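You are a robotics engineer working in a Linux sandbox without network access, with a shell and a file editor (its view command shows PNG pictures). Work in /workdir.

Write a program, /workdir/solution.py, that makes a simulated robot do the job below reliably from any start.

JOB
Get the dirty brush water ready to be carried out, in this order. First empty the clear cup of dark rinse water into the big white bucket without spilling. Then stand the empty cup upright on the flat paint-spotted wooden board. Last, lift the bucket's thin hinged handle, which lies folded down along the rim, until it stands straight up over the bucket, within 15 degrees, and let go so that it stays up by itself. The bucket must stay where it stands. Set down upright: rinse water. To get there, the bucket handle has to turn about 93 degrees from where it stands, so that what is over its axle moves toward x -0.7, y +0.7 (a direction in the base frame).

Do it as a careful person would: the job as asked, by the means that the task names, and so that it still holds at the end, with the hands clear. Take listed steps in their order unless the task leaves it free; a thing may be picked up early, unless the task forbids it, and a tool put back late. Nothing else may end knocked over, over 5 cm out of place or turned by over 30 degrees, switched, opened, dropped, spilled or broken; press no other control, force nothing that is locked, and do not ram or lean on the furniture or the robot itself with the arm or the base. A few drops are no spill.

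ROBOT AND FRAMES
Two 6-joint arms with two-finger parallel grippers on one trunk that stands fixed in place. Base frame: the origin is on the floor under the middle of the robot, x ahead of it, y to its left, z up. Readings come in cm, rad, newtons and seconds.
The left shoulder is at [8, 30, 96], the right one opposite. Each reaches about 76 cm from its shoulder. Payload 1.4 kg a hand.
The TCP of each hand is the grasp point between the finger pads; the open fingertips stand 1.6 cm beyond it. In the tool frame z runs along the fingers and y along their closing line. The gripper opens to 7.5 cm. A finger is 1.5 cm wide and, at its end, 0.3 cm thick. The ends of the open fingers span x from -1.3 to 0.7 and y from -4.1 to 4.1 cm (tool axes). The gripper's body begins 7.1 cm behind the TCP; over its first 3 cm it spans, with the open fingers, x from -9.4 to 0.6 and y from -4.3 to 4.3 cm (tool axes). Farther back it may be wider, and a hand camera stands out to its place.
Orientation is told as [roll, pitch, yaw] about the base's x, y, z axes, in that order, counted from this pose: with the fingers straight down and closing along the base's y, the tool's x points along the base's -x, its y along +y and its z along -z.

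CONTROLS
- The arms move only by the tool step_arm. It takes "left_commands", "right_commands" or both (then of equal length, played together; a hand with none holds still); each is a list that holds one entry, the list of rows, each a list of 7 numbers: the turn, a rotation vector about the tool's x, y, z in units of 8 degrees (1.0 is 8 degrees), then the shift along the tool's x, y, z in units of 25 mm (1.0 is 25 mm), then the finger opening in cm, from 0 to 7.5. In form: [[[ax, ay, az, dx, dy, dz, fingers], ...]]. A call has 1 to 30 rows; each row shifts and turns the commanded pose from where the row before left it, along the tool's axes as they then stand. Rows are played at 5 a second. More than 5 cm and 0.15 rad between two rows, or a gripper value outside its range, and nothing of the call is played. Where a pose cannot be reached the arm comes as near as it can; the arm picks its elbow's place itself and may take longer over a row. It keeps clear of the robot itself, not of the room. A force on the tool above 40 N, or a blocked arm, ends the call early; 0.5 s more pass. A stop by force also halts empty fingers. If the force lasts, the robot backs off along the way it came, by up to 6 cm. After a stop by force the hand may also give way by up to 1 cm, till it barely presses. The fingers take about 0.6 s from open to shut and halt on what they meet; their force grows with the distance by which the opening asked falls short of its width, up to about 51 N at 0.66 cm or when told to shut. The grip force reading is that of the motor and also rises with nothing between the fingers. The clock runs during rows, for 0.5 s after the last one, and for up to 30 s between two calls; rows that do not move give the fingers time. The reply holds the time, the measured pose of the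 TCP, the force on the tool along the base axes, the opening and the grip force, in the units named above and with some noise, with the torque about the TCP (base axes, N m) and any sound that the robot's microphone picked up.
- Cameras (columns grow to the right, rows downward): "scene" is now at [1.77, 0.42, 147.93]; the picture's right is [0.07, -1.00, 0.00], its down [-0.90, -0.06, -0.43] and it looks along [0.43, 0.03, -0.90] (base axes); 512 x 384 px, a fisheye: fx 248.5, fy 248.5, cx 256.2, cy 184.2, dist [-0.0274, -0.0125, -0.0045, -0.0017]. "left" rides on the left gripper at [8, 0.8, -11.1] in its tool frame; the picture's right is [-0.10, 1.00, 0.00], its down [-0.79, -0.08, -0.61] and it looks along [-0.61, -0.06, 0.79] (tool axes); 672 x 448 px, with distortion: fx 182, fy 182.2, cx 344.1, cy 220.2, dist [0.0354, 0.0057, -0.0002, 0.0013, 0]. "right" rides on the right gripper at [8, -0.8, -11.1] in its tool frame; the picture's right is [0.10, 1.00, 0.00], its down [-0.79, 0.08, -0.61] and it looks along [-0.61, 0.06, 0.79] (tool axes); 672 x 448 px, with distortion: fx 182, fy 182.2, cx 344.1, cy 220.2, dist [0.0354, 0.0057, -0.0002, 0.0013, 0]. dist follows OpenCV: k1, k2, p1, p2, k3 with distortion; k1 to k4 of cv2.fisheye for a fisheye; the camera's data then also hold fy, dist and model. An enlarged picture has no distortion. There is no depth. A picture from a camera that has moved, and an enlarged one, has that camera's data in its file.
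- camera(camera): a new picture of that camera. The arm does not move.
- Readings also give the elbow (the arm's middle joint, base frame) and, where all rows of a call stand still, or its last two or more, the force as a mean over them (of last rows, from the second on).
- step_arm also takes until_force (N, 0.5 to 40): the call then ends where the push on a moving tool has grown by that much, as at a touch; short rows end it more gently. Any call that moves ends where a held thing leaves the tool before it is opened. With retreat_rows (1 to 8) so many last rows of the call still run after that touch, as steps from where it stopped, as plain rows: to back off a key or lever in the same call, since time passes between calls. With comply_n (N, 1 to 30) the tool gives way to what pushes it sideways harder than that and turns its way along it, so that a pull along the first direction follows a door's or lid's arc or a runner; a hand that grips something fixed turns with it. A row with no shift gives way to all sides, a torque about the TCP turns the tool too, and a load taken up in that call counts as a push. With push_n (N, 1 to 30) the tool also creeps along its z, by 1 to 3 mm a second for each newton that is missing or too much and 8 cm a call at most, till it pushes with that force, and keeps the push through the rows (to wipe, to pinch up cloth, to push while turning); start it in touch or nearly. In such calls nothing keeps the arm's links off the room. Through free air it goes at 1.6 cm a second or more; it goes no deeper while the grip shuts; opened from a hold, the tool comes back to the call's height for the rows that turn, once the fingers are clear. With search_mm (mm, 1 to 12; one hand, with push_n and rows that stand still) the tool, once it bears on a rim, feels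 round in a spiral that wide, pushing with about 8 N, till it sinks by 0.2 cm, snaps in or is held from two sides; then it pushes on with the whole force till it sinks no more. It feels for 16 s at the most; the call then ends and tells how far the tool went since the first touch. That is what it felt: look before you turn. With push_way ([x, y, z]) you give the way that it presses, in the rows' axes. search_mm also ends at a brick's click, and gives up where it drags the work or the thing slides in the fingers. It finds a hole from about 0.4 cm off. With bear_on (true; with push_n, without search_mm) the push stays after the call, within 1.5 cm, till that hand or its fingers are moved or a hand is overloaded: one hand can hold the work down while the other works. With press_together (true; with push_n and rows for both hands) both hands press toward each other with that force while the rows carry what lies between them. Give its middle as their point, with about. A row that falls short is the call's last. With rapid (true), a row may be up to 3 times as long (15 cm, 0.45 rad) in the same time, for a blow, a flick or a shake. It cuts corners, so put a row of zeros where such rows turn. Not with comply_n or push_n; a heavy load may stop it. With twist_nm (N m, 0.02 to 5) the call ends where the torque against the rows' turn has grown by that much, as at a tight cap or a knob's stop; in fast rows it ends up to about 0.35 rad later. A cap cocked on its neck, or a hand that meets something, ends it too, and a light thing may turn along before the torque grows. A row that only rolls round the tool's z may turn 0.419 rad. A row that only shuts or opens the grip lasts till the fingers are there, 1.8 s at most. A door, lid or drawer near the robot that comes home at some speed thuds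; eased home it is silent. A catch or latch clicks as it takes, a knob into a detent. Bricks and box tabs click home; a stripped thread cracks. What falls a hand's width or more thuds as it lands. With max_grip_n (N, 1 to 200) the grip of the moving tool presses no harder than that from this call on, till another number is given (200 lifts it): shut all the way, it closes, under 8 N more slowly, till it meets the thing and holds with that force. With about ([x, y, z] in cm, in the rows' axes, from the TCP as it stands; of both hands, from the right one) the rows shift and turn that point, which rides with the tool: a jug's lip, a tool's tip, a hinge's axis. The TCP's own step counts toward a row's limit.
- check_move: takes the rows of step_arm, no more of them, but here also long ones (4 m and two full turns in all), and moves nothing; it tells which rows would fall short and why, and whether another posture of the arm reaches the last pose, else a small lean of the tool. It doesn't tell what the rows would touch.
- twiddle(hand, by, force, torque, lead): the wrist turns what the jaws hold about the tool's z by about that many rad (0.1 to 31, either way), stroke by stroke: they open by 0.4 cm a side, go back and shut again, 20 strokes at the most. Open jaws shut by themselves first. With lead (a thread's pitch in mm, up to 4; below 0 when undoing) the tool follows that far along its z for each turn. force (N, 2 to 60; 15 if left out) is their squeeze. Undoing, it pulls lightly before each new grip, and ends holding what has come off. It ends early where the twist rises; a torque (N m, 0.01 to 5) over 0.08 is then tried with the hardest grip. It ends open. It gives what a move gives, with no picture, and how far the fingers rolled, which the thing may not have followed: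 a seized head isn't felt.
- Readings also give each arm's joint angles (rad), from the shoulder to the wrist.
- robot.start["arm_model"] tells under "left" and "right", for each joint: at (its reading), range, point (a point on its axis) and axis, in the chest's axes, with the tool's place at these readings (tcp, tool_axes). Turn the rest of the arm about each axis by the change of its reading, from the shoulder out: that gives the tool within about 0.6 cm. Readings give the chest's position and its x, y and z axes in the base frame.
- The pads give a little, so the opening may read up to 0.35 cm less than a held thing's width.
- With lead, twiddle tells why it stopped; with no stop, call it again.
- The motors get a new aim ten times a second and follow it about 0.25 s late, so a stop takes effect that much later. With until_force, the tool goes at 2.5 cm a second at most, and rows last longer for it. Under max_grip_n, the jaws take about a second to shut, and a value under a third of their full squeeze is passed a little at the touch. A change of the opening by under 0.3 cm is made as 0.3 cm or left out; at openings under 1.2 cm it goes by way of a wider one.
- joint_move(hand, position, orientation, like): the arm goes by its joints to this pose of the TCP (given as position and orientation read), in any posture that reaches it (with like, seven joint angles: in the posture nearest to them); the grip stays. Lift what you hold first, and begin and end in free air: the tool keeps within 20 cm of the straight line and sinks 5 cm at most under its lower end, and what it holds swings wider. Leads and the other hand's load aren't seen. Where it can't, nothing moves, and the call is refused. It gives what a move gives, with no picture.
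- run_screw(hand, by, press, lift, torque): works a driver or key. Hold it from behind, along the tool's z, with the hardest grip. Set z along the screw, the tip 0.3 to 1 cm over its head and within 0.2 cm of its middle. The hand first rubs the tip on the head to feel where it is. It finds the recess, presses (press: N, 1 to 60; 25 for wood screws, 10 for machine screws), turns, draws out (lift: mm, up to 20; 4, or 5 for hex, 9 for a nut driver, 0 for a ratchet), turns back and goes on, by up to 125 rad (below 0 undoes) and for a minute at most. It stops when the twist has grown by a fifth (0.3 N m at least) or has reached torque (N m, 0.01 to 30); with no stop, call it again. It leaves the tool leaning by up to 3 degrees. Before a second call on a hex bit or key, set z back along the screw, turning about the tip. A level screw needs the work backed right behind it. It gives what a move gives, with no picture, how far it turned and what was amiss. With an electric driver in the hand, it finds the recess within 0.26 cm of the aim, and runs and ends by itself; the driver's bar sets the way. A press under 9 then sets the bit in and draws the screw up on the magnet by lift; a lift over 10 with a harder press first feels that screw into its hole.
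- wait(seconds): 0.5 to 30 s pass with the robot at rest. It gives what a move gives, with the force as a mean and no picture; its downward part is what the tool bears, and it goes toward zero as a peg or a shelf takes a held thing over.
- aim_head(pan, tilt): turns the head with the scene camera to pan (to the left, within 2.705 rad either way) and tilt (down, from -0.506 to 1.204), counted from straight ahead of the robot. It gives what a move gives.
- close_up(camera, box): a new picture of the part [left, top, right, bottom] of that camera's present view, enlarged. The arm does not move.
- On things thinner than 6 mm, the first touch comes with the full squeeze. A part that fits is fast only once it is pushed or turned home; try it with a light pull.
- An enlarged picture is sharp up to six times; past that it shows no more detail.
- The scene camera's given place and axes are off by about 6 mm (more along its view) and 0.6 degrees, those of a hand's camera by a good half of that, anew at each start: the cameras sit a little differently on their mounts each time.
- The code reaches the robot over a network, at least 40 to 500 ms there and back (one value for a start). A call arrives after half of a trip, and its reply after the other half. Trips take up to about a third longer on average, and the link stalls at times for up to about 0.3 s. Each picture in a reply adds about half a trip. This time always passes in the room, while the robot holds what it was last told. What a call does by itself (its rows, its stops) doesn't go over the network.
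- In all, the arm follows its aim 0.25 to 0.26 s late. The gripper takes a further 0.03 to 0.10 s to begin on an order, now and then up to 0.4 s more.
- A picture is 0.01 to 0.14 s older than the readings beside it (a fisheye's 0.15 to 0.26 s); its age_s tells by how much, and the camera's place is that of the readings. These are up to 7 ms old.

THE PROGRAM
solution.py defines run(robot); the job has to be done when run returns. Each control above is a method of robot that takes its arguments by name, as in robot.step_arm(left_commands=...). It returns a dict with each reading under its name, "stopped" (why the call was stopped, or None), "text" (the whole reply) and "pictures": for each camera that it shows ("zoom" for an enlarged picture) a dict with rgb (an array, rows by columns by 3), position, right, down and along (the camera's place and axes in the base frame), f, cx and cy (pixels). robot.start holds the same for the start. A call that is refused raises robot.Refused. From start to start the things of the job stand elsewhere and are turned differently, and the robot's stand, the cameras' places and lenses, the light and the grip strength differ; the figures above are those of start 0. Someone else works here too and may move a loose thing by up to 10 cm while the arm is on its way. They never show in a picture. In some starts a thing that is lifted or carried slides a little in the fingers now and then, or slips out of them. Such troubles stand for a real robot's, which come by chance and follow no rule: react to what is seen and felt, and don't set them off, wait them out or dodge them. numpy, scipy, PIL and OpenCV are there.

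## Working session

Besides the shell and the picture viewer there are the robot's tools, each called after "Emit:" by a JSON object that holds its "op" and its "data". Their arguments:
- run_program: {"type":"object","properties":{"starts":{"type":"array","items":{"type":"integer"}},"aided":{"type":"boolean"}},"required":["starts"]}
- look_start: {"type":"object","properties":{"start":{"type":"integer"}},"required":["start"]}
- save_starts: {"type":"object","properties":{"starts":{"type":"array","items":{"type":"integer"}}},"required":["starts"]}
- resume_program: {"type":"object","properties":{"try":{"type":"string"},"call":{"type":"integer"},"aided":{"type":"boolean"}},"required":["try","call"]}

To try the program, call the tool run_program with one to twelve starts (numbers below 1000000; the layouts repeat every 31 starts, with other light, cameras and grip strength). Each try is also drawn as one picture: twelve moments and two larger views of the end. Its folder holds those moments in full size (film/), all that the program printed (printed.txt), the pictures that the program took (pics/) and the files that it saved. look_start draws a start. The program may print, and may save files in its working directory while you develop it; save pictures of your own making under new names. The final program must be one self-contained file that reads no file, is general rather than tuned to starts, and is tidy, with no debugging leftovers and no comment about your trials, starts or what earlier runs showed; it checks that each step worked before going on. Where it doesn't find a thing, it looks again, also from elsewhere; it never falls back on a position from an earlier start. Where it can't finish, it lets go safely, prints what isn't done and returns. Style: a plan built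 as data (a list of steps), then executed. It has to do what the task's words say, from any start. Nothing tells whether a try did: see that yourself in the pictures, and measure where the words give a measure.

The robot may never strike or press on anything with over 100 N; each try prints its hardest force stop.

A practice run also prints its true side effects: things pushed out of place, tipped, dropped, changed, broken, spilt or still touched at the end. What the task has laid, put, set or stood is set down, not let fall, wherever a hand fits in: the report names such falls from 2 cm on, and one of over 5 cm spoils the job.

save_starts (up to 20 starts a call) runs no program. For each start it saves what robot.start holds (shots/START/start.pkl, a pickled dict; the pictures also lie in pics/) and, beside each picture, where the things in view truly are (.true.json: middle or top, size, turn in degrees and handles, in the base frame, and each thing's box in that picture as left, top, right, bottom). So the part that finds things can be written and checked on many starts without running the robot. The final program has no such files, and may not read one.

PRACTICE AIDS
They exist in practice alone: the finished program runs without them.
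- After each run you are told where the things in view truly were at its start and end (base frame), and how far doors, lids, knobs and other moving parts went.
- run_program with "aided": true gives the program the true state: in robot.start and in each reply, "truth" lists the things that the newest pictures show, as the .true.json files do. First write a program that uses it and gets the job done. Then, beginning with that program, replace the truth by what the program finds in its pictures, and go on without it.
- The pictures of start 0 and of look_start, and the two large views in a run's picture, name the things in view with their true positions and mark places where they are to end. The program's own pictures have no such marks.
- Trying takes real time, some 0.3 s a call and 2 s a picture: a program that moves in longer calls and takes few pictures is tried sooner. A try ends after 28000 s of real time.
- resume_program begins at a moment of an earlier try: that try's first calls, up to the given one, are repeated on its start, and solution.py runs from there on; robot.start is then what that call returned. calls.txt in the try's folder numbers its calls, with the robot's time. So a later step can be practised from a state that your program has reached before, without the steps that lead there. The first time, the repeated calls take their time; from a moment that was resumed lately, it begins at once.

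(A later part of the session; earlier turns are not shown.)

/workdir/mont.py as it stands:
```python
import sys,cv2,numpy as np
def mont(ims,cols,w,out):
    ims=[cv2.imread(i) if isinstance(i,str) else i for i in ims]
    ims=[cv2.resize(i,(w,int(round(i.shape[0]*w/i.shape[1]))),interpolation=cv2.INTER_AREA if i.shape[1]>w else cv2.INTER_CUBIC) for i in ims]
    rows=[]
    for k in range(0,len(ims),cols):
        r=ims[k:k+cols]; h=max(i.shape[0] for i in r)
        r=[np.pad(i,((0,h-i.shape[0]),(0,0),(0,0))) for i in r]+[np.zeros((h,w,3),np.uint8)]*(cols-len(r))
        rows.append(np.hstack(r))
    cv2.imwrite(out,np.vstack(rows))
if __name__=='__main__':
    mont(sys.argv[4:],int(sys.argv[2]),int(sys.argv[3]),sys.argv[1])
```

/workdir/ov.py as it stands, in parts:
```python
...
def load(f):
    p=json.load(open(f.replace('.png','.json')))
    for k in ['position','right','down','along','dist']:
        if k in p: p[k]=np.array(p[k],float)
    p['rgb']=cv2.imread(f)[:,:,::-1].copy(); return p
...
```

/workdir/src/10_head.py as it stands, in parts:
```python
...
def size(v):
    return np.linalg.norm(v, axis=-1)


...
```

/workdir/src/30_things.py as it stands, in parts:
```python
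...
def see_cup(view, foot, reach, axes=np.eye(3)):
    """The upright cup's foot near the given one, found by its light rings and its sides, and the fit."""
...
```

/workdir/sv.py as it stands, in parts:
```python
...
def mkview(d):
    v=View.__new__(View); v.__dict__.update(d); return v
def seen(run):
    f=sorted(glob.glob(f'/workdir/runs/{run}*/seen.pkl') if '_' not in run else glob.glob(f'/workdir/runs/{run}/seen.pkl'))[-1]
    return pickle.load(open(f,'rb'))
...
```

```bash
cd /workdir && cat src/40_arm.py
```

```text
# ---------------------------------------------------------------- the robot

class Link:
    """Calls the robot and keeps its newest readings."""

    def __init__(self, robot):
        self.robot, self.readings = robot, dict(robot.start)

    def __call__(self, control, **arguments):
        reply = getattr(self.robot, control)(**arguments)
        self.readings.update(reply)
        return reply

    def view(self, camera, box=None):
        if box is None:
            return View(self("camera", camera=camera)["pictures"][camera])
        return View(self("close_up", camera=camera, box=box)["pictures"]["zoom"])


class Head:
    """The scene camera, aimed at the table and levelled on the room's straight edges."""

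    def __init__(self, link):
        self.link, self.correction, self.room = link, np.eye(3), np.eye(3)
        self.aim(0.0, 0.85)
        error = square_up(self.whole, self.room, (2, 2, 44))[0]
        if abs(error[2]) > np.radians(2.5):
            self.room = turn(-error[2] * Z)
        self.correction = self.room @ turn(error)

    def aim(self, pan, tilt):
        self.link("aim_head", pan=pan, tilt=tilt)
        self.link("wait", seconds=0.5)
        self.whole = self.link.view("scene")

    def look(self, point, radius):
        view = self.link.view("scene", self.whole.box(point, radius))
        view.axes = self.correction @ view.axes
        return view


class Arm:
    """One arm, moved by its true pose: the readings corrected by the joints' offsets."""

    JOINTS = [0, 1, 3, 4, 5, 6]

    def __init__(self, link, side, room):
        self.link, self.side, self.room = link, side, room
        self.outward = 1 if side == "left" else -1
        model, chest = link.readings["arm_model"][side], np.array(link.readings["chest position"])
        axes = np.array(link.readings["chest axes"])
        self.zero, self.range = np.array(model["at"])[self.JOINTS], np.array(model["range"])[self.JOINTS]
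        self.points = np.array(model["point"])[self.JOINTS] @ axes + chest
        self.hinges = unit(np.array(model["axis"])[self.JOINTS] @ axes)
        self.tool = np.array(model["tcp"]) @ axes + chest, turn(turn_of((np.array(model["tool_axes"]) @ axes).T))
        self.offsets, self.evidence = np.zeros(6), np.zeros(6)
        self.firmness = np.diag([300.0, 300, 300, 15, 15, 15])
        self.mount, self.lens = np.zeros(3), None
        self.opening = 7.5

    def read(self, name):
        return np.array(self.link.readings[f"{self.side}_{name}"], float)

    def joints(self):
        return self.read("joint angles")[self.JOINTS] + self.offsets

    def chain(self, joints):
        """The tool's place and axes, and each joint's point and axis."""
        axes, shift, points, hinges = np.eye(3), np.zeros(3), [], []
        for point, hinge, bend in zip(self.points, self.hinges, turn(self.hinges * (joints - self.zero)[:, None])):
            points.append(axes @ point + shift)
            hinges.append(axes @ hinge)
            shift, axes = shift + axes @ (point - bend @ point), axes @ bend
        return axes @ self.tool[0] + shift, axes @ self.tool[1], np.array(points), np.array(hinges)

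    def solve(self, place, axes, joints):
        """The joint angles nearest to this pose, and whether they reach it."""
        for _ in range(40):
            now, now_axes, points, hinges = self.chain(joints)
            miss = np.r_[place - now, 20 * turn_of(axes @ now_axes.T)]
            if size(miss) < 0.01:
                break
            rate = np.hstack([np.cross(hinges, now - points), 20 * hinges])
            change = np.linalg.solve(rate @ rate.T + 0.5 * np.eye(6), rate @ miss)
            joints = np.clip(joints + change / max(1, np.abs(change).max() / 0.3), *(self.range.T + self.offsets))
            joints[2] = max(joints[2], 0.3)
        return joints, size(miss) < 0.1

    def bearing(self, place):
        return heading_of(place - self.points[0])

    def drawn_in(self, bearing, height):
        """The pose with the hand close to the shoulder, pointing along the bearing."""
        return at_height(self.points[0] + 27 * toward(bearing), height), hand_axes(bearing, LEAN)

    def reaches(self, place, axes):
        """Whether the pose can be reached with room left in every joint and toward the trunk's plate."""
        joints, reached = self.solve(place, axes, np.array([np.radians(self.bearing(place)), 0.4, 2.2, -0.6, np.pi / 2, 0]))
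        return (reached and np.abs(joints[:, None] - self.range).min() > 0.1 and joints[2] > 0.5
                and joints[0] * self.outward > -1.3 and (place[0] > 32 or place[2] > 90))

    def as_read(self):
        return self.read("position"), Rotation.from_euler("xyz", self.read("orientation")).as_matrix() @ FINGERS_DOWN

    def carried(self, pose, joints, to_joints):
        """Where a pose that rides on the tool gets to when the joints change."""
        (a, a_axes), (b, b_axes) = self.chain(joints)[:2], self.chain(to_joints)[:2]
        return b + b_axes @ a_axes.T @ (pose[0] - a), b_axes @ a_axes.T @ pose[1]

    def pose(self):
        return self.carried(self.as_read(), self.joints() - self.offsets, self.joints())

    def play(self, rows, **options):
        for first in range(0, len(rows), 30):
            part = [[float(v) for v in row] for row in rows[first:first + 30]]
            reply = self.link("step_arm", **{f"{self.side}_commands": [part]}, **options)
            if "left the tool" in str(reply["stopped"]):
                raise Slipped(f"the {self.side} hand lost its hold")
            if reply["stopped"] or "out of reach" in reply["text"]:
                raise Failed(f"the {self.side} arm stopped: {reply['stopped'] or 'out of reach'}")

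    def move(self, poses, speed=15.0, spin=35.0):
        """Goes through the poses in straight lines, at so many cm and degrees a second."""
        rows, joints, (place, axes), last = [], self.joints(), self.pose(), self.as_read()
        for goal, goal_axes in poses:
            bend = turn_of(axes.T @ goal_axes)
            count = max(1, int(np.ceil(5 * max(size(goal - place) / speed, np.degrees(size(bend)) / spin))))
            for share in np.arange(1, count + 1) / count:
                step = place + share * (goal - place), axes @ turn(share * bend)
                joints = self.solve(*step, joints)[0]
                step = self.carried(step, joints, joints - self.offsets)
                rows.append([*np.degrees(turn_of(last[1].T @ step[1])) / 8, *(step[0] - last[0]) @ last[1] / 2.5,
                             self.opening])
                last = step
            place, axes = goal, goal_axes
        self.play(rows)

    def settle(self, place, axes, way, within=0.12, speed=7.0):
        """Goes to the pose and takes up what the soft joints leave, most exactly along the way given."""
        self.move([(place, axes)], speed)
        for _ in range(5):
            now, now_axes = self.pose()
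            miss = place - now
            if abs(miss @ way) < within and size(miss) < 0.4:
                break
            self.move([(now + 0.8 * miss, now_axes)], speed)

    def grip(self, opening, **options):
        self.opening = opening
        self.play([[0, 0, 0, 0, 0, 0, opening]] * 2, **options)

    def in_tool(self, box=None):
        """A new picture, with its camera given in tool axes."""
        view, (place, axes) = self.link.view(self.side, box), self.as_read()
        view.place, view.axes = (view.place - place) @ axes + self.mount, axes.T @ view.axes
        return view

    def in_room(self, view):
        place, axes = self.pose()
        view.place, view.axes = place + axes @ view.place, axes @ view.axes
        return view

    def learn(self, rates, error, firmness):
        """Updates the joints' offsets from an error that changes with each joint at these rates."""
        self.firmness = self.firmness + rates @ firmness @ rates.T
        self.evidence = self.evidence + rates @ firmness @ (error + self.offsets @ rates)
        self.offsets = np.linalg.solve(self.firmness, self.evidence)

    def level(self):
        """Learns from the straight edges in the hand camera's picture."""
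        span = (2, 2, 2) if self.evidence.any() else (10, 10, 10)
        self.learn(self.chain(self.joints())[3], *square_up(self.in_room(self.in_tool()), self.room, span))

    def agree(self, seen, place):
        """Learns from a thing of known place that the hand camera has seen."""
        points, hinges = self.chain(self.joints())[2:]
        self.learn(np.cross(hinges, seen - points), place - seen, 0.6 * np.eye(3))

    def look(self, point, radius, fingers=None):
        """A close-up round the point. With fingers, the camera's place is trimmed on them by up to that much."""
        self.lens = self.lens or self.in_tool()
        place, axes = self.pose()
        view = self.in_tool(self.lens.box((point - place) @ axes, radius))
        if fingers:
            outline = Outline(view, edge_field(view), finger_outline(self.read("opening")))
            shift, fit = match([outline], fingers, sight_axes(view, FINGER_CORNER, X))
            if fit > 0.4:
                self.mount, view.place = self.mount - shift, view.place - shift
        return self.in_room(view)
```

```bash
cd /workdir && cat src/50_job.py
```

```text
# ---------------------------------------------------------------- the job

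GRIP_BACK, GRIP_HEIGHT, GRIP_FORCE = -0.7, 5.0, 9.0
ASTRIDE, UPRIGHT = 12.4, 11.0
REST_HEIGHT, POUR_HEIGHT, CARRY_HEIGHT = 102.0, 111.5, 113.5
WAY_TO_CUP = [(13.0, 19.0), (9.0, 12.0), (5.5, 5.8), (GRIP_BACK, GRIP_HEIGHT)]
WAY_WITH_CUP = [(6.0, 15.0), (GRIP_BACK, 9.0), (GRIP_BACK, GRIP_HEIGHT)]
HAND_CORNERS = np.vstack([lattice([0], (-4.1, 4.1), [1.6]), lattice((-9.4, 0.6), (-5.8, 5.8), (-7, -10)),
                          lattice((-13, 11), (-3.6, 3.6), (-13, -17, -21, -25))])


def beside_cup(foot, heading, back=GRIP_BACK, up=GRIP_HEIGHT):
    """The hand's pose so far behind and above a cup's foot; by default, the pose that grips the cup."""
    return foot + up * Z - back * toward(heading), hand_axes(heading, LEAN)


def at_handle(foot, angle, radius, up=0.0):
    """The pose with the fingers astride the handle's wire, their corners so far from the axle's middle."""
    axes = hand_axes(AXLE_HEADING - 15, 90, 90)
    place = radius * toward(AXLE_HEADING - 135) + up * Z - axes @ FINGER_CORNER
    return foot + (AXLE_HEIGHT - TABLE) * Z + swing(angle) @ place, swing(angle) @ axes


class Job:
    """The robot, what it knows of the things, and the actions that the plan is made of."""

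    def __init__(self, robot):
        self.link = Link(robot)
        self.head = Head(self.link)
        self.arms = {side: Arm(self.link, side, self.head.room) for side in ("right", "left")}
        self.bucket = self.board = self.relay = self.cup = self.hand_error = None
        self.finger_radius = BUCKET_RIM + 0.25

    def attempt(self, name, side, actions):
        """Does the actions with that hand and tells whether all went well. After a trouble an empty hand withdraws."""
        arm = self.arms[side]
        try:
            for action in actions:
                dbg('==', action.__name__, side)
                action(self, arm)
            return True
        except (Failed, self.link.robot.Refused) as trouble:
            print(f"{name}: {trouble}")
            dbg('FAILED', trouble)
        if actions != [Job.withdraw] and not self.holds_cup(arm):
            self.attempt("withdraw", side, [Job.withdraw])
        return False

    # ---- looking with the head

    def search(self, what, find, least_fit):
        """What find sees; if it isn't sure, the head turns and looks again."""
        for aim in (None, (0.3, 0.95), (-0.3, 0.95), (0.0, 0.85)):
            if aim:
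                self.head.aim(*aim)
            found, fit = find()
            if fit > least_fit:
                return found
        raise Failed(f"{what} is not to be seen")

    def find_bucket(self):
        def find():
            middle = np.array([57, 0, TABLE])
            foot = see_bucket(self.head.look(middle + 12 * Z, 42), middle, 22)[0]
            return see_bucket(self.head.look(foot + 14 * Z, 22), foot, 3)
        return self.search("the bucket", find, 0.3)

    def table_view(self):
        return self.head.look(self.bucket + [-5, 10, 0], 40)

    def find_board(self):
        return self.search("the board", lambda: see_board(self.table_view(), self.bucket), 0.3)

    def find_cup(self, height=TABLE):
        def find():
            found = []
            for side in (-32, 0, 32):
                middle = at_height(self.bucket + [-1, side, 0], height)
                foot = see_cup(self.head.look(middle + 7 * Z, 27), middle, (19, 19, 0))[0]
                found.append(see_cup(self.head.look(foot + 5 * Z, 12), foot, (2, 2, 0)))
            return max(found, key=lambda item: item[1])
        return self.search("the cup", find, 0.27)

    # ---- moving about

    def gap(self, place, axes):
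        """How far a hand in this pose keeps from the bucket, with its spout and ears."""
        corners = place + HAND_CORNERS @ axes.T
        bulge = np.interp(corners[:, 2], [TABLE, BUCKET_TOP - 7, BUCKET_TOP - 1], [BUCKET_FOOT, 12.7, 15.5])
        return np.min(size((corners - self.bucket)[:, :2]) - bulge)

    def heading_for(self, arm, foot, way):
        """The best heading for the arm's way to a cup's place, and how awkward it is (infinite: none will do)."""
        choices = []
        for bend in range(-64, 65, 8):
            heading = heading_of(foot - arm.points[0]) + bend
            poses = [beside_cup(foot, heading, *stage) for stage in way]
            gap = min(self.gap(*pose) for pose in poses)
            if gap > 0.3:
                choices.append((abs(bend) / 40 + max(0, 3 - gap), heading, poses))
        for cost, heading, poses in sorted(choices, key=lambda choice: choice[0]):
            if all(arm.reaches(*pose) for pose in poses):
                return heading, cost
        return None, np.inf

    def go_round(self, arm, goal, goal_axes):
        """Takes the hand to the pose; over a long way it swings with the arm drawn in, clear of the table's things."""
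        place = arm.pose()[0]
        first, last, height = arm.bearing(place), arm.bearing(goal), max(place[2], REST_HEIGHT)
        bearings = np.linspace(first, last, 2 + int(abs(last - first) / 20))
        arm.move([*(arm.drawn_in(bearing, height) for bearing in bearings), (goal, goal_axes)], 18)

    def rest(self, arm):
        return arm.drawn_in(35 * arm.outward, REST_HEIGHT)

    def clear_view(self, arm):
        """Lifts the hand from where it starts and takes it aside."""
        place, axes = arm.pose()
        arm.move([(at_height(place - 2 * X, max(place[2], TABLE + 21)), axes), self.rest(arm)], 20)

    def withdraw(self, arm):
        """Opens the hand, draws it back level and takes it aside."""
        if size(arm.pose()[0] - self.rest(arm)[0]) < 5:
            return
        if arm.opening < 4:
            arm.grip(7.5)
        place, axes = arm.pose()
        back = -toward(heading_of(axes[:, 2]))
        for distance in (8, 6, 4, 0):
            clear = place + distance * back + 2.5 * Z
            poses = [(clear, axes), (at_height(clear + back * 2, max(clear[2], TABLE + 17)), axes)]
            if all(arm.reaches(*pose) for pose in poses):
                arm.move(poses, 9)
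                break
        self.go_round(arm, *self.rest(arm))

    def survey(self, _):
        self.bucket = self.find_bucket()
        self.board = self.find_board()
        self.relay = self.choose_relay()

    def choose_relay(self):
        """A place on bare mat that both hands reach, as near to the board as may be."""
        places, room = see_free_mat(self.table_view(), self.bucket)
        offset = places - self.bucket
        good = (room > 4) & (np.abs(size(offset) - 21.5) < 2.5) & (offset[:, 0] < -8)
        costs = np.maximum(0, 5.2 - room[good]) * 1.5 + size(places[good] - self.board) / 10
        best, least = None, np.inf
        for cost, place in sorted(zip(costs, places[good]), key=lambda pair: pair[0]):
            for side, way in (("right", WAY_WITH_CUP), ("left", WAY_TO_CUP)):
                if cost < least:
                    cost += self.heading_for(self.arms[side], place, way)[1]
            if cost < least:
                best, least = place, cost
        if best is None:
            raise Failed("there is no free place that both hands reach")
        dbg('relay', best - self.bucket, least)
        return best

    # ---- the cup

    def holds_cup(self, arm):
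        return arm.opening == 0 and 2 * CUP_FOOT < arm.read("opening") < 7.4

    def take_cup(self, arm):
        """Grips the cup from the side, making sure on the way that it is still there, and lifts it a little."""
        if self.holds_cup(arm):
            return
        self.cup = cup = self.find_cup()
        heading = self.heading_for(arm, cup, WAY_TO_CUP)[0]
        if heading is None:
            raise Failed(f"the {arm.side} hand can't get at the cup")
        frame, across = turn_about(Z, heading), toward(heading + 90)
        self.go_round(arm, *beside_cup(cup, heading, *WAY_TO_CUP[0]))
        arm.level()
        arm.look(arm.pose()[0], 7, fingers=(1.3, 1.3, 1.3))
        foot, fit = see_cup(arm.look(cup + 6 * Z, 11), cup, (3, 3, 2), frame)
        if fit < 0.22 or size(foot - cup) > 2.8:
            raise Failed("the cup isn't where it was")
        arm.agree(foot + CUP_HEIGHT * Z, cup + CUP_HEIGHT * Z)
        foot = see_cup(arm.look(cup + 6 * Z, 11), cup, (2, 2, 1.5), frame)[0]
        for stage in WAY_TO_CUP[1:-1]:
            arm.settle(*beside_cup(foot, heading, *stage), across)
            seen, fit = see_cup(arm.look(foot + 6 * Z, 9, fingers=(0.3, 0.3, 0)), foot, (0.5, 1.5, 0.5), frame)
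            aside = (seen - foot) @ across
            if fit < 0.16 or abs(aside) > 0.9:
                raise Failed("the cup isn't where it was")
            foot = foot + aside * across
        self.hand_error = at_height(foot - cup, 0) @ frame
        arm.settle(*beside_cup(foot, heading), across)
        arm.grip(0, max_grip_n=GRIP_FORCE)
        if self.holds_cup(arm):
            place, axes = arm.pose()
            arm.move([(place + 3.5 * Z - toward(heading), axes)], 4)
        if not self.holds_cup(arm):
            raise Failed("the cup isn't in the hand")

    def pour(self, arm):
        """Carries the cup over the rim and tips it sideways and a little forward, past the lower finger."""
        line = (self.bucket - arm.points[0])[:2]
        heading = heading_of(line)
        upright, way = hand_axes(heading - 25, LEAN), toward(heading - 90)

        def tipped(angle):
            tip = turn_about(toward(heading), angle)
            short = np.interp(angle, (0, 45), (8, np.clip(size(line) - 58, 1, 6)))
            lip = self.bucket - short * toward(heading) + np.interp(angle, (0, 45), (CUP_RIM, -1)) * way
            place = lip - tip @ ((CUP_HEIGHT - GRIP_HEIGHT) * Z + CUP_RIM * way)
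            return at_height(place, np.interp(angle, (0, 30, 80, 110), (CARRY_HEIGHT, POUR_HEIGHT, POUR_HEIGHT, CARRY_HEIGHT))), tip @ upright

        place, axes = arm.pose()
        if place[2] < CARRY_HEIGHT - 3:
            rise = self.bucket + 27 * toward(-117)
            arm.move([(at_height(rise, place[2] + 1), axes), (at_height(rise, CARRY_HEIGHT), upright)], 12)
        arm.move([tipped(0)], 12)
        held(arm)
        arm.move([tipped(angle) for angle in range(10, 111, 10)], 8, 18)
        self.link("wait", seconds=2)
        arm.move([tipped(angle) for angle in range(96, -1, -24)], 12, 40)
        held(arm)
        grip = arm.pose()[0]
        if see_water(arm.look(grip - Z, 9), grip) > 0.25:
            raise Failed("water is left in the cup")

    def hover(self, arm, foot):
        """Brings the held cup to a little above this place. Gives the hand's pose there."""
        heading = self.heading_for(arm, foot, WAY_WITH_CUP)[0]
        if heading is None:
            raise Failed(f"the {arm.side} hand can't get to the cup's place")
        foot = foot + turn_about(Z, heading) @ self.hand_error
        place, goal = arm.pose()[0], beside_cup(foot, heading, *WAY_WITH_CUP[1])
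        if place[2] > TABLE + 12 or size(np.linspace(place, foot, 20)[:, :2] - self.bucket[:2]).min() < 17:
            self.go_round(arm, *beside_cup(foot, heading, *WAY_WITH_CUP[0]))
        arm.settle(*goal, Z, 0.4, 10)
        held(arm)
        return goal

    def lower_cup(self, arm, place, axes):
        """Lowers the cup from this pose in small steps till the hand sinks no further."""
        for step in [1.4] + [0.5] * 12:
            height = arm.pose()[0][2]
            arm.move([(at_height(place, height - step), axes)], 3)
            if height - arm.pose()[0][2] < 0.13:
                held(arm)
                return
        raise Failed("the cup met nothing to stand on")

    def pass_cup(self, arm):
        self.lower_cup(arm, *self.hover(arm, self.relay))

    def put_back(self, arm):
        if self.holds_cup(arm):
            self.lower_cup(arm, *self.hover(arm, self.cup))

    def put_on_board(self, arm):
        """Stands the cup on the middle of the board. If the board isn't under it, the arm makes way for a new look."""
        pose = self.hover(arm, self.board)
        for _ in range(2):
            seen, fit = see_board(self.table_view(), self.bucket)
            if fit > 0.25 and size(seen - self.board) < 1.5:
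                break
            self.go_round(arm, *self.rest(arm))
            before, self.board = self.board, self.find_board()
            pose = self.hover(arm, self.board)
            if size(self.board - before) < 1.5:
                break
        self.lower_cup(arm, *pose)

    def check_cup(self, _):
        self.board = self.find_board()
        if size(self.find_cup(BOARD_TOP) - self.board) > 2.6:
            raise Failed("the cup isn't on the middle of the board")

    # ---- the handle

    def handle_angle(self):
        return see_handle(self.head.look(self.bucket + 29 * Z, 20), self.bucket)

    def lead(self, arm, poses, speed):
        """Moves with the wire loose between the fingers, and goes on where it comes away from them."""
        for pose in poses:
            try:
                arm.move([pose], speed, 20)
            except Slipped:
                arm.move([pose], speed, 20)

    def lift_off_rim(self, arm, side):
        """Slips the lower finger's corner under the wire and closes the hand, which lifts the wire past the rim."""
        def pose(angle, radius, up=2.1):
            return at_handle(foot, 90 - side * (90 - angle), radius, side * up)

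        def look(trim, reach_out, reach_up):
            view = arm.look(foot + 24 * Z + 14 * out, 8, fingers=(trim, trim, 0))
            return see_rim(view, foot, side, reach_out, reach_up)

        foot, out = self.bucket, toward(AXLE_HEADING - 135 * side)
        place, axes = pose(0, BUCKET_RIM + 2)
        arm.opening = 7.5
        self.go_round(arm, place - 9 * axes[:, 2] - 3 * Z, axes)
        arm.move([(place, axes)])
        foot, fit = look(0.4, 2.0, 1.2)
        for _ in range(4):
            if fit < 0.2:
                raise Failed("the rim isn't where it was")
            arm.settle(*pose(0, self.finger_radius), out, within=0.08)
            foot, fit = look(0.3, 0.6, 0.6)
            miss = (arm.pose()[0] - pose(0, self.finger_radius)[0]) @ out
            dbg('radius', self.finger_radius + miss, fit)
            if abs(miss) < 0.1:
                break
        arm.grip(1.0, max_grip_n=GRIP_FORCE)
        f2 = see_rim(arm.look(foot + 24 * Z + 14 * out, 8), foot, side, 0.3, 0.3)[0]; dbg('shut', self.finger_radius + (arm.pose()[0] - pose(0, self.finger_radius)[0] + foot - f2) @ out, arm.read('opening'), T('bucket handle'), T('bucket'))
        if arm.read("opening") > 1.5:
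            self.finger_radius += 0.15
            raise Failed("the finger caught under the rim")
        self.lead(arm, [pose(10, self.finger_radius), pose(18, 13.6, 1.4), pose(35, ASTRIDE, 0)], 3)
        return foot

    def raise_handle(self, arm):
        """Leads the handle upright and lets go once it is seen to stand there."""
        self.bucket = self.find_bucket()
        angle = self.handle_angle()
        side = 1 if angle < 90 else -1
        if abs(angle - 90) < UPRIGHT:
            return
        foot, aim = self.lift_off_rim(arm, side), 90 - 6 * side
        self.lead(arm, [at_handle(foot, a, ASTRIDE) for a in np.linspace(90 - 55 * side, aim, 5)[1:]], 5)
        for _ in range(8):
            miss = 90 - self.handle_angle()
            if abs(miss) > 35:
                self.finger_radius -= 0.12
                raise Failed("the handle isn't between the fingers")
            if arm.opening > 1 and abs(miss) < 5:
                return
            if arm.opening > 1 or abs(miss) < 2:
                arm.grip(1.0 if arm.opening > 1 else 4.0)
                self.link("wait", seconds=1)
            else:
                aim += 0.8 * miss
                arm.settle(*at_handle(foot, aim, ASTRIDE), toward(AXLE_HEADING + 90), 0.15, 3)
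        raise Failed("the handle doesn't stay up")

    def check_handle(self, _):
        angle = self.handle_angle()
        if abs(angle - 90) >= UPRIGHT:
            raise Failed(f"the handle stands at {angle:.0f} degrees")


PLAN = [
    ("move the right hand out of the view", "right", [Job.clear_view]),
    ("move the left hand out of the view", "left", [Job.clear_view]),
    ("find the bucket and the board", "right", [Job.survey]),
    ("empty the cup into the bucket", "right", [Job.take_cup, Job.pour]),
    ("pass the cup to the left hand", "right", [Job.take_cup, Job.pass_cup, Job.withdraw]),
    ("stand the cup on the board", "left", [Job.take_cup, Job.put_on_board, Job.withdraw, Job.check_cup]),
    ("raise the bucket's handle", "right", [Job.raise_handle, Job.withdraw, Job.check_handle]),
]
ATTEMPTS = 3


def run(robot):
    job = Job(robot)
    for number, (name, side, actions) in enumerate(PLAN):
        if not any(job.attempt(name, side, actions) for _ in range(ATTEMPTS)):
            job.attempt("let go", side, [Job.put_back, Job.withdraw])
            print("Not done:", "; ".join(step[0] for step in PLAN[number:]))
            return
```

```bash
cd /workdir && cat src/dev.py && cat st.py s.sh d.sh && ls && ls runs 2>/dev/null | tail -20
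```

```text
# ---- development hooks
import pickle as _pk, copy as _cp, time as _tm
np.set_printoptions(precision=2, suppress=True, linewidth=220)
_S = dict(n=0, log=[], truth={}, seen=[], link=None)
_out = open('dbg.txt', 'w'); _txt = open('texts.txt', 'w')
def dbg(*a):
    print(f"[{_S['n']} {_S['link'].readings['clock'] if _S['link'] else 0:.0f}s]", *[round(float(x), 2) if isinstance(x, (float, np.floating)) else x for x in a], file=_out, flush=True)
_call = Link.__call__
def _logged(self, control, **k):
    _S['link'] = self
    r = _call(self, control, **k); _S['n'] += 1
    for t in r.get('truth', []) or []: _S['truth'][t['name']] = t
    if control == 'step_arm':
        h = 'left' if 'left_commands' in k else 'right'
        dbg('   ', h[0], len(k[h + '_commands'][0]), 'p', r[h + '_position'], 'F', r[h + '_ft_force'], 'g', r[h + '_opening'], r[h + '_finger_force'], 'q', np.array(r[h + '_joint angles'])[Arm.JOINTS], r['stopped'] or '')
    print(_S['n'], control, {a: b for a, b in r.items() if a not in ('pictures', 'truth')}, k, file=_txt, flush=True)
    if control in ('step_arm', 'wait'):
        for line in r['text'].split('\n'):
            if not line.startswith(('clock', 'left_', 'right_', 'chest', 'head pan', 'left joints', 'right joints')): dbg('TEXT', line[:300])
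    return r
Link.__call__ = _logged
def _wrap(name):
    f = globals()[name]
    def g(view, *a, **k):
        r = f(view, *a, **k)
        _S['seen'].append((_S['n'], name, dict(view.__dict__), a, k, r, _cp.deepcopy(_S['truth'])))
        if name != 'see_free_mat': dbg(name, *(r if isinstance(r, tuple) else [r]), T(dict(see_cup='rinse water cup', see_board='drying board', see_handle='bucket handle').get(name, 'bucket')))
        return r
    globals()[name] = g
for _n in [n for n in list(globals()) if n.startswith('see_')]: _wrap(_n)
_level = Arm.level
def _lv(self):
    _level(self); dbg('offsets', self.side, np.degrees(self.offsets))
Arm.level = _lv
_agree = Arm.agree
def _ag(self, a, b):
    _agree(self, a, b); dbg('agree', b - a, np.degrees(self.offsets))
Arm.agree = _ag
_look = Arm.look
def _lk(self, *a, **k):
    m = self.mount; v = _look(self, *a, **k)
    if len(a) > 2 or 'fingers' in k: dbg('mount', self.mount, '' if m is not self.mount else 'UNCHANGED')
    return v
Arm.look = _lk
def T(name):
    t = _S['truth'].get(name, {}); return 'T:' + name.split()[-1] + ' ' + ' '.join(f'{k[0]}={t[k]}' for k in (('now',) if 'now' in t else ('centre', 'tilt', 'yaw')) if k in t)
_run = run
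def run(robot):
    try: _run(robot)
    except Exception as e:
        import traceback; dbg('CRASH', traceback.format_exc()); print('CRASH', repr(e)[:150])
    finally: _pk.dump(_S['seen'], open('seen.pkl', 'wb'))
def TC(): return T('rinse water cup')
def held(arm):
    place, axes = arm.pose(); f = place + axes @ hand_axes(0, LEAN).T @ [GRIP_BACK, 0, -GRIP_HEIGHT]
    v = arm.look(place - Z, 9); v.tool = (place, axes); r = see_cup(v, f, (.6, .3, .6)); dbg('held', r[0] - f, arm.read('opening'), place)
"""per-run summary of the held cup, the handle and the fits"""
import sys,glob,re
for d in sorted(glob.glob(f'/workdir/runs/{sys.argv[1]}*'),key=lambda d:int(d.split('start')[1])):
    L=[re.sub(' +',' ',l) for l in open(d+'/dbg.txt').read().split('\n')]
    held=[re.search(r't=(\d+)',L[i-1]).group(1)+'/'+re.search(r'\] ([\d.]+) \[',l).group(1) for i,l in enumerate(L) if '] held' in l and 't=' in L[i-1]]
    grips=[float(m.group(2)) for l in L if (m:=re.search(r' g ([\d.]+) ([\d.]+)',l))]
    shut=[' '.join(l.split()[3:5]) for l in L if '] shut' in l]
    rim=[l.split('] ')[2].split()[0] for l in L if 'see_rim' in l]
    h=[l.split()[3]+'/'+(str(round(90-float(l.split('n=')[1]))) if 'n=' in l else '') for l in L if 'see_handle' in l]
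    print(d.split('_')[1],'held',*held,'maxgrip',max(grips),'shut',shut,'rim',min(rim or ['']),'handle',*h)
    for l in L:
        if re.search('TEXT|CRASH|Error',l): print('    ',l[:170])
# s.sh run: short summary per start
for d in $(ls -d /workdir/runs/$1* | sort -V); do echo "## $(basename $d)"; sed 's/ q \[[^]]*\] */ /; s/  */ /g; s/\[ /[/g' $d/dbg.txt | grep -E "${2:-FAILED|CRASH|TEXT|Error|relay|see_water|see_board|see_handle|radius|shut|top}" | cut -c1-200; done
# d.sh run [pattern]: the log without joint angles
f=$(ls -d /workdir/runs/$1* | tail -1); sed 's/ q \[[^]]*\] */ /; s/  */ /g; s/\[ /[/g' $f/dbg.txt | grep -E "${2:-.}" | cut -c1-220
__pycache__
an1.py
an2.py
an3.py
an4.py
an5.py
b.sh
d.sh
devlib.py
e1.py
kin.py
mont.py
off.py
ov.py
pics
runs
s.sh
shots
solution.py
src
st.py
start0
sv.py
t1.py
t2.py
t3.py
t4.py
t5.py
t6.py
t7.py
t8.py
v
vis.py
x.sh
016_start17
016_start8
017_start13
017_start17
017_start8
018_start13
018_start17
018_start8
019_start0
019_start12
019_start13
019_start17
020_start1
020_start12
020_start2
020_start3
020_start4
020_start5
020_start6
020_start7
```

```bash
cd /workdir && cat off.py && sh d.sh 020_start2 "==|FAILED|see_cup" | head -60 | cut -c1-150
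```

```text
import glob,pickle,json,numpy as np
np.set_printoptions(precision=2,suppress=True,linewidth=220)
for f in sorted(glob.glob('/workdir/src/[1-9][0-9]_*.py')): exec(open(f).read())
class R: pass
def arms(s=0):
    r=R(); r.start=pickle.load(open(f'/workdir/shots/{s}/start.pkl','rb')); l=Link(r)
    return Arm(l,'left',np.eye(3)),Arm(l,'right',np.eye(3))
def truth(s): return {t['name']:t for f in glob.glob(f'/workdir/shots/{s}/pics/*.true.json') for t in json.load(open(f))['things']}
[3 3s] == clear_view right
[4 7s] == clear_view left
[5 10s] == survey right
[9 10s] == take_cup right
[10 10s] see_cup [51.74 -29.38 76. ] 0.54 T:cup c=[52.2, -29.2, 81.0] t=0 y=153.0
[11 10s] see_cup [51.72 -29.38 76. ] 0.56 T:cup c=[52.2, -29.2, 81.0] t=0 y=153.0
[12 10s] see_cup [51.6 4.16 76. ] 0.21 T:cup c=[52.2, -29.2, 81.0] t=0 y=153.0
[13 10s] see_cup [51.61 4.15 76. ] 0.18 T:cup c=[52.2, -29.2, 81.0] t=0 y=153.0
[14 10s] see_cup [60.06 22.88 76. ] 0.13 T:cup c=[52.2, -29.2, 81.0] t=0 y=153.0
[15 10s] see_cup [60.23 22.43 76. ] 0.1 T:cup c=[52.2, -29.2, 81.0] t=0 y=153.0
[20 18s] see_cup [53.86 -29.15 75.95] 0.49 T:cup c=[52.2, -29.2, 81.0] t=0 y=153.0
[21 18s] see_cup [52.81 -29.24 75.8 ] 0.47 T:cup c=[52.2, -29.2, 81.0] t=0 y=153.0
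[24 25s] see_cup [52.89 -29.18 76.2 ] 0.45 T:cup c=[52.2, -29.2, 81.0] t=0 y=153.0
[26 27s] see_cup [52.9 -29.15 76.4 ] 0.29 T:cup c=[52.2, -29.2, 81.0] t=0 y=153.0
[30 35s] == pour right
[33 42s] see_cup [47.42 -7.23 109.43] 0.28 T:cup c=[46.4, -6.3, 113.9] t=2 y=158.0
[38 58s] see_cup [46.94 -7.2 108.56] 0.23 T:cup c=[46.6, -6.1, 112.8] t=1 y=158.0
[39 58s] == take_cup right
[39 58s] == pass_cup right
[43 67s] see_cup [44.35 11.89 80.38] 0.26 T:cup c=[42.6, 12.1, 84.0] t=2 y=146.0
[49 72s] see_cup [43.51 11.85 77.61] 0.24 T:cup c=[42.5, 12.3, 81.1] t=1 y=147.0
[49 72s] == withdraw right
[52 83s] == take_cup left
[53 83s] see_cup [57.43 -40.44 76. ] 0.2 T:cup c=[42.7, 12.3, 81.0] t=0 y=147.0
[54 83s] see_cup [57.34 -40.34 76. ] 0.17 T:cup c=[42.7, 12.3, 81.0] t=0 y=147.0
[55 83s] see_cup [42.1 12.32 76. ] 0.47 T:cup c=[42.7, 12.3, 81.0] t=0 y=147.0
[56 83s] see_cup [42.07 12.28 76. ] 0.47 T:cup c=[42.7, 12.3, 81.0] t=0 y=147.0
[57 83s] see_cup [42.11 12.33 76. ] 0.48 T:cup c=[42.7, 12.3, 81.0] t=0 y=147.0
[58 83s] see_cup [42.06 12.27 76. ] 0.47 T:cup c=[42.7, 12.3, 81.0] t=0 y=147.0
[63 90s] see_cup [42.18 13.04 76.21] 0.29 T:cup c=[42.7, 12.3, 81.0] t=0 y=147.0
[64 90s] see_cup [42.12 12.67 76.13] 0.3 T:cup c=[42.7, 12.3, 81.0] t=0 y=147.0
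[67 96s] see_cup [42.47 13.62 76.36] 0.16 T:cup c=[45.6, 11.6, 81.0] t=0 y=146.0
[67 96s] FAILED the cup isn't where it was
[67 96s] == withdraw left
[69 103s] == take_cup left
[70 103s] see_cup [57.41 -40.42 76. ] 0.2 T:cup c=[45.6, 11.6, 81.0] t=0 y=146.0
[71 103s] see_cup [57.29 -40.37 76. ] 0.17 T:cup c=[45.6, 11.6, 81.0] t=0 y=146.0
[72 103s] see_cup [45.08 11.61 76. ] 0.45 T:cup c=[45.6, 11.6, 81.0] t=0 y=146.0
[73 103s] see_cup [45.05 11.57 76. ] 0.48 T:cup c=[45.6, 11.6, 81.0] t=0 y=146.0
[74 103s] see_cup [45.06 11.59 76. ] 0.44 T:cup c=[45.6, 11.6, 81.0] t=0 y=146.0
[75 103s] see_cup [45.05 11.58 76. ] 0.48 T:cup c=[45.6, 11.6, 81.0] t=0 y=146.0
[79 110s] see_cup [45.26 11.98 76.12] 0.29 T:cup c=[45.6, 11.6, 81.0] t=0 y=146.0
[80 110s] see_cup [45.2 11.84 76.04] 0.3 T:cup c=[45.6, 11.6, 81.0] t=0 y=146.0
[83 115s] see_cup [44.92 11.67 75.97] 0.29 T:cup c=[45.6, 11.6, 81.0] t=0 y=146.0
[86 119s] see_cup [44.71 11.77 76.07] 0.26 T:cup c=[45.6, 11.6, 81.0] t=0 y=146.0
[89 125s] == put_on_board left
[92 128s] see_cup [50.46 22.84 80.39] 0.25 T:cup c=[50.5, 22.6, 85.1] t=1 y=171.0
[101 137s] see_cup [51.1 22.79 76.38] 0.28 T:cup c=[51.1, 22.6, 81.6] t=0 y=171.0
[101 137s] == withdraw left
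[104 146s] == check_cup left
[106 146s] see_cup [56.97 -40.19 76.6 ] 0.21 T:cup c=[51.2, 22.6, 81.6] t=0 y=171.0
[107 146s] see_cup [56.84 -40.05 76.6 ] 0.17 T:cup c=[51.2, 22.6, 81.6] t=0 y=171.0
[108 146s] see_cup [51.16 4.07 76.6 ] 0.2 T:cup c=[51.2, 22.6, 81.6] t=0 y=171.0
[109 146s] see_cup [51.15 4.1 76.6 ] 0.19 T:cup c=[51.2, 22.6, 81.6] t=0 y=171.0
[110 146s] see_cup [50.62 22.67 76.6 ] 0.41 T:cup c=[51.2, 22.6, 81.6] t=0 y=171.0
[111 146s] see_cup [50.56 22.62 76.6 ] 0.48 T:cup c=[51.2, 22.6, 81.6] t=0 y=171.0
[111 146s] == raise_handle right
[136 184s] == withdraw right
[138 192s] == check_handle right
```

```bash
cd /workdir && ls runs/020_start2 && sh d.sh 020_start2 | awk '/^\[(5[89]|6[0-9]) /' | cut -c1-150
```

```text
calls.txt
dbg.txt
film
film.png
pics
printed.txt
seen.pkl
solution.py
texts.txt
[58 83s] see_cup [42.06 12.27 76. ] 0.47 T:cup c=[42.7, 12.3, 81.0] t=0 y=147.0
[59 90s] l 15 p [30.49, 18.07, 95.24] F [-0.1, -0.4, 3.4] g 7.5 0.0 
[60 90s] offsets left [0.03 0.07 0.07 1.49 1.91 -4.46]
[62 90s] mount [-0.25 0.28 0.03] 
[63 90s] see_cup [42.18 13.04 76.21] 0.29 T:cup c=[42.7, 12.3, 81.0] t=0 y=147.0
[63 90s] agree [-0.11 -0.76 -0.21] [0.64 0.35 0.36 0.8 2.11 -4.08]
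[64 90s] see_cup [42.12 12.67 76.13] 0.3 T:cup c=[42.7, 12.3, 81.0] t=0 y=147.0
[65 95s] l 6 p [34.35, 15.99, 88.6] F [1.9, -1.5, -0.2] g 7.5 0.1 
[66 96s] l 1 p [34.28, 15.87, 88.62] F [5.1, -1.0, -2.5] g 7.5 0.1 
[67 96s] mount [-0.2 0.21 0.06] 
[67 96s] see_cup [42.47 13.62 76.36] 0.16 T:cup c=[45.6, 11.6, 81.0] t=0 y=146.0
[67 96s] FAILED the cup isn't where it was
[67 96s] == withdraw left
[68 99s] l 6 p [26.76, 19.45, 93.41] F [0.5, 0.7, -3.0] g 7.5 0.0 
[69 103s] l 16 p [28.67, 45.22, 102.93] F [-2.3, 0.1, -2.0] g 7.5 0.1 
[69 103s] == take_cup left
```

```bash
cd /workdir && grep -l "isn't where" runs/*/dbg.txt; cat sv.py
```

```text
runs/016_start8/dbg.txt
runs/020_start2/dbg.txt
"""show: python3 sv.py run name n1,n2 [cols] -- overlays of the last curves matched"""
import sys,glob,pickle,cv2,numpy as np
from mont import mont
np.set_printoptions(precision=2,suppress=True,linewidth=200)
for f in sorted(glob.glob('/workdir/src/[1-9][0-9]_*.py')): exec(open(f).read())
_m=match; LAST=[]
def match(o,reach,axes=np.eye(3)):
    s,f=_m(o,reach,axes); LAST[:]=[c.points+s for c in o]; return s,f
def mkview(d):
    v=View.__new__(View); v.__dict__.update(d); return v
def seen(run):
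    f=sorted(glob.glob(f'/workdir/runs/{run}*/seen.pkl') if '_' not in run else glob.glob(f'/workdir/runs/{run}/seen.pkl'))[-1]
    return pickle.load(open(f,'rb'))
def overlay(v,curves,gamma=0.75,text='',crop=True):
    im=(255*(v.rgb[:,:,::-1]/255.)**gamma).astype(np.uint8); x0=y0=0
    if crop and len(curves):
        u=np.vstack([v.pixels(c) for c in curves]); m=(u.min(0)+u.max(0))/2; h=int(min((u.max(0)-u.min(0)).max()*0.62,400)); x0,y0=int(m[0]-h),int(m[1]-h)
        im=cv2.warpAffine(im,np.float32([[1,0,-x0],[0,1,-y0]]),(2*h,2*h))
    k=600/im.shape[1]; im=cv2.resize(im,None,fx=k,fy=k,interpolation=cv2.INTER_CUBIC)
    for c in curves:
        for u in v.pixels(c): cv2.circle(im,(int((u[0]-x0+.5)*k),int((u[1]-y0+.5)*k)),2,(0,0,255),-1)
    if v.axes[2,1]>0.3: im=im[::-1,::-1].copy()
    cv2.putText(im,text,(5,22),0,0.7,(0,255,255),2); return im
if __name__=='__main__':
    ims=[]
    for spec in sys.argv[2:]:
        run,ns=spec.split(':'); ns=[int(x) for x in ns.split(',')]
        for n,name,d,a,k,r,t in seen(run):
            if n in ns:
                v=mkview(d); LAST[:]=[]; r2=globals()[name](v,*a,**k); print(run,n,name,r,r2); ims.append(overlay(v,LAST,text=f'{run} {n}'))
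    c=int(sys.argv[1]); mont(ims,c,min(600,1500//c),'/workdir/v/a.png')
```

```bash
cd /workdir && sh d.sh 016_start8 "==|FAILED|see_cup" | grep -B4 -A4 "FAILED" | cut -c1-130; python3 sv.py 3 020_start2:64,67,83
```

```text
[58 77s] see_cup [38.76 17.04 76. ] 0.46 T:cup c=[39.2, 17.1, 81.0] t=0 y=-96.0
[59 77s] see_cup [38.8 17.09 76. ] 0.42 T:cup c=[39.2, 17.1, 81.0] t=0 y=-96.0
[60 77s] see_cup [38.76 17.04 76. ] 0.46 T:cup c=[39.2, 17.1, 81.0] t=0 y=-96.0
[65 83s] see_cup [38.5 15.95 75.96] 0.21 T:cup c=[39.2, 17.1, 81.0] t=0 y=-96.0
[65 83s] FAILED the cup isn't where it was
[65 83s] == withdraw left
[67 90s] == take_cup left
[68 90s] see_cup [52.46 -35.62 76. ] 0.22 T:cup c=[39.2, 17.1, 81.0] t=0 y=-96.0
[69 90s] see_cup [51.74 -35.47 76. ] 0.18 T:cup c=[39.2, 17.1, 81.0] t=0 y=-96.0
020_start2 64 see_cup (array([42.12, 12.67, 76.13]), np.float64(0.2965777373844492)) (array([42.12, 12.67, 76.13]), np.float64(0.2965777373844492))
020_start2 67 see_cup (array([42.47, 13.62, 76.36]), np.float64(0.16056851956299628)) (array([42.47, 13.62, 76.36]), np.float64(0.16056851956299628))
020_start2 83 see_cup (array([44.92, 11.67, 75.97]), np.float64(0.2877437309985976)) (array([44.92, 11.67, 75.97]), np.float64(0.2877437309985976))
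```

View /workdir/v/a.png

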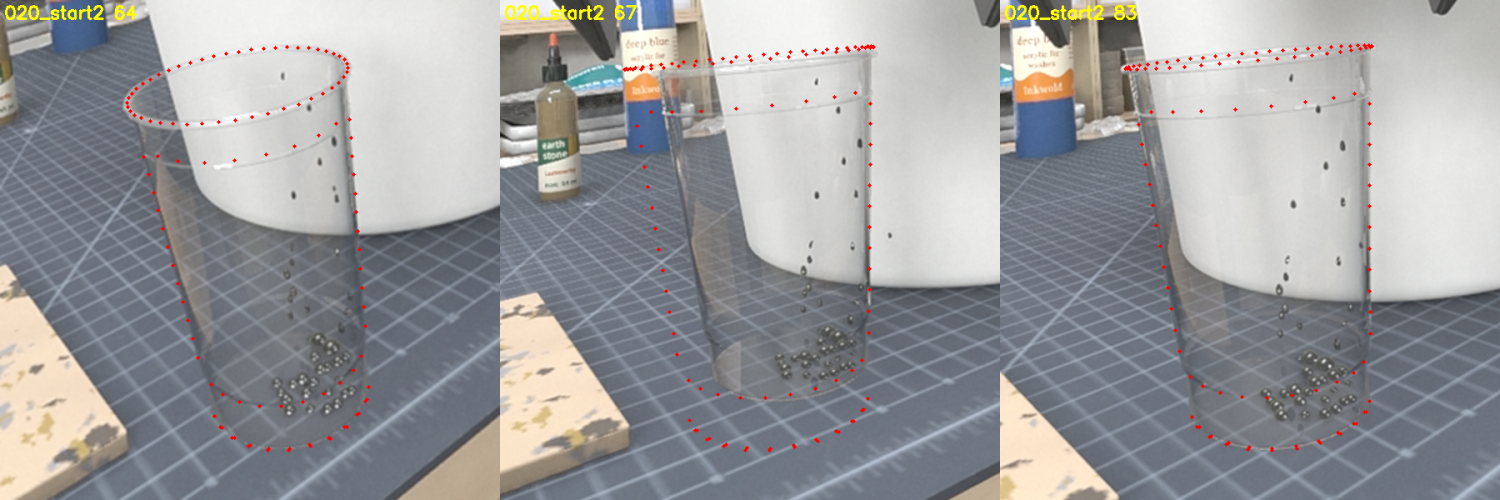

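```bash
cd /workdir && cat > t9.py <<'E'
from sv import *
import time
for d in sorted(glob.glob('/workdir/runs/019_*')+glob.glob('/workdir/runs/020_*')+glob.glob('/workdir/runs/018_*')):
    out=[]
    for n,name,v,a,k,r,t in pickle.load(open(d+'/seen.pkl','rb')):
        if name=='see_cup' and tuple(a[1]) in((0.5,1.5,0.5),(2,2,1.5)):
            v=mkview(v); t0=time.time()
            w,f=see_cup(v,r[0],(10,7,0),a[2])
            out.append(f'{n}:{r[1]:.2f}/{f:.2f}/{size(w-r[0]):.1f}')
    print(d[-11:],*out, round(time.time()-t0,2))
E
python3 t9.py
```

```text
018_start13 21:0.50/0.50/0.0 24:0.39/0.39/0.0 26:0.34/0.34/0.0 0.14
018_start17 21:0.49/0.49/0.0 23:0.39/0.39/0.0 26:0.35/0.35/0.0 0.16
/018_start8 21:0.50/0.50/0.0 24:0.51/0.51/0.0 26:0.32/0.32/0.0 0.15
/019_start0 21:0.49/0.49/0.0 26:0.42/0.42/0.0 28:0.35/0.35/0.0 66:0.33/0.33/0.0 68:0.24/0.25/0.0 71:0.26/0.26/0.0 0.16
019_start12 21:0.50/0.50/0.0 23:0.43/0.43/0.0 26:0.34/0.34/0.0 68:0.45/0.45/0.0 70:0.40/0.40/0.0 73:0.27/0.27/0.0 128:0.29/0.29/0.0 130:0.24/0.24/0.0 132:0.25/0.25/0.0 176:0.26/0.26/0.0 178:0.27/0.27/0.0 181:0.25/0.25/0.0 0.17
019_start13 21:0.50/0.50/0.0 23:0.39/0.39/0.0 25:0.34/0.34/0.0 67:0.28/0.28/0.0 69:0.23/0.23/0.0 73:0.24/0.24/0.0 0.15
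019_start17 21:0.48/0.48/0.0 23:0.39/0.39/0.0 26:0.34/0.34/0.0 64:0.28/0.29/0.0 66:0.24/0.24/0.0 70:0.27/0.27/0.0 108:0.46/0.46/0.0 112:0.36/0.36/0.0 115:0.25/0.25/0.0 0.15
/020_start1 21:0.48/0.48/0.0 23:0.44/0.44/0.0 26:0.34/0.34/0.0 66:0.29/0.29/0.0 68:0.24/0.24/0.0 71:0.23/0.22/0.0 0.11
020_start12 21:0.50/0.50/0.0 23:0.41/0.41/0.0 26:0.34/0.34/0.0 64:0.26/0.26/0.0 67:0.27/0.26/0.0 69:0.25/0.25/0.0 0.15
/020_start2 21:0.47/0.46/0.0 24:0.45/0.45/0.0 26:0.29/0.28/0.0 64:0.30/0.30/0.0 67:0.16/0.22/2.8 80:0.30/0.30/0.0 83:0.29/0.29/0.0 86:0.26/0.26/0.0 0.15
/020_start3 21:0.50/0.49/0.0 23:0.54/0.54/0.0 26:0.30/0.30/0.0 65:0.24/0.24/0.0 67:0.22/0.22/0.0 70:0.23/0.24/5.5 0.14
/020_start4 21:0.50/0.50/0.0 25:0.30/0.30/0.0 27:0.30/0.30/0.0 67:0.27/0.27/0.0 70:0.21/0.21/0.0 72:0.25/0.25/0.0 0.15
/020_start5 21:0.52/0.51/0.0 23:0.43/0.43/0.0 25:0.38/0.38/0.0 66:0.33/0.33/0.0 68:0.24/0.24/0.0 71:0.25/0.25/0.0 0.13
/020_start6 21:0.45/0.45/0.0 24:0.52/0.52/0.0 26:0.28/0.28/0.0 65:0.29/0.29/0.0 68:0.25/0.25/0.0 71:0.24/0.24/0.0 0.14
/020_start7 21:0.41/0.40/0.0 23:0.50/0.50/0.0 25:0.36/0.36/0.0 64:0.30/0.30/0.0 68:0.23/0.23/0.0 71:0.26/0.26/0.0 0.15
```

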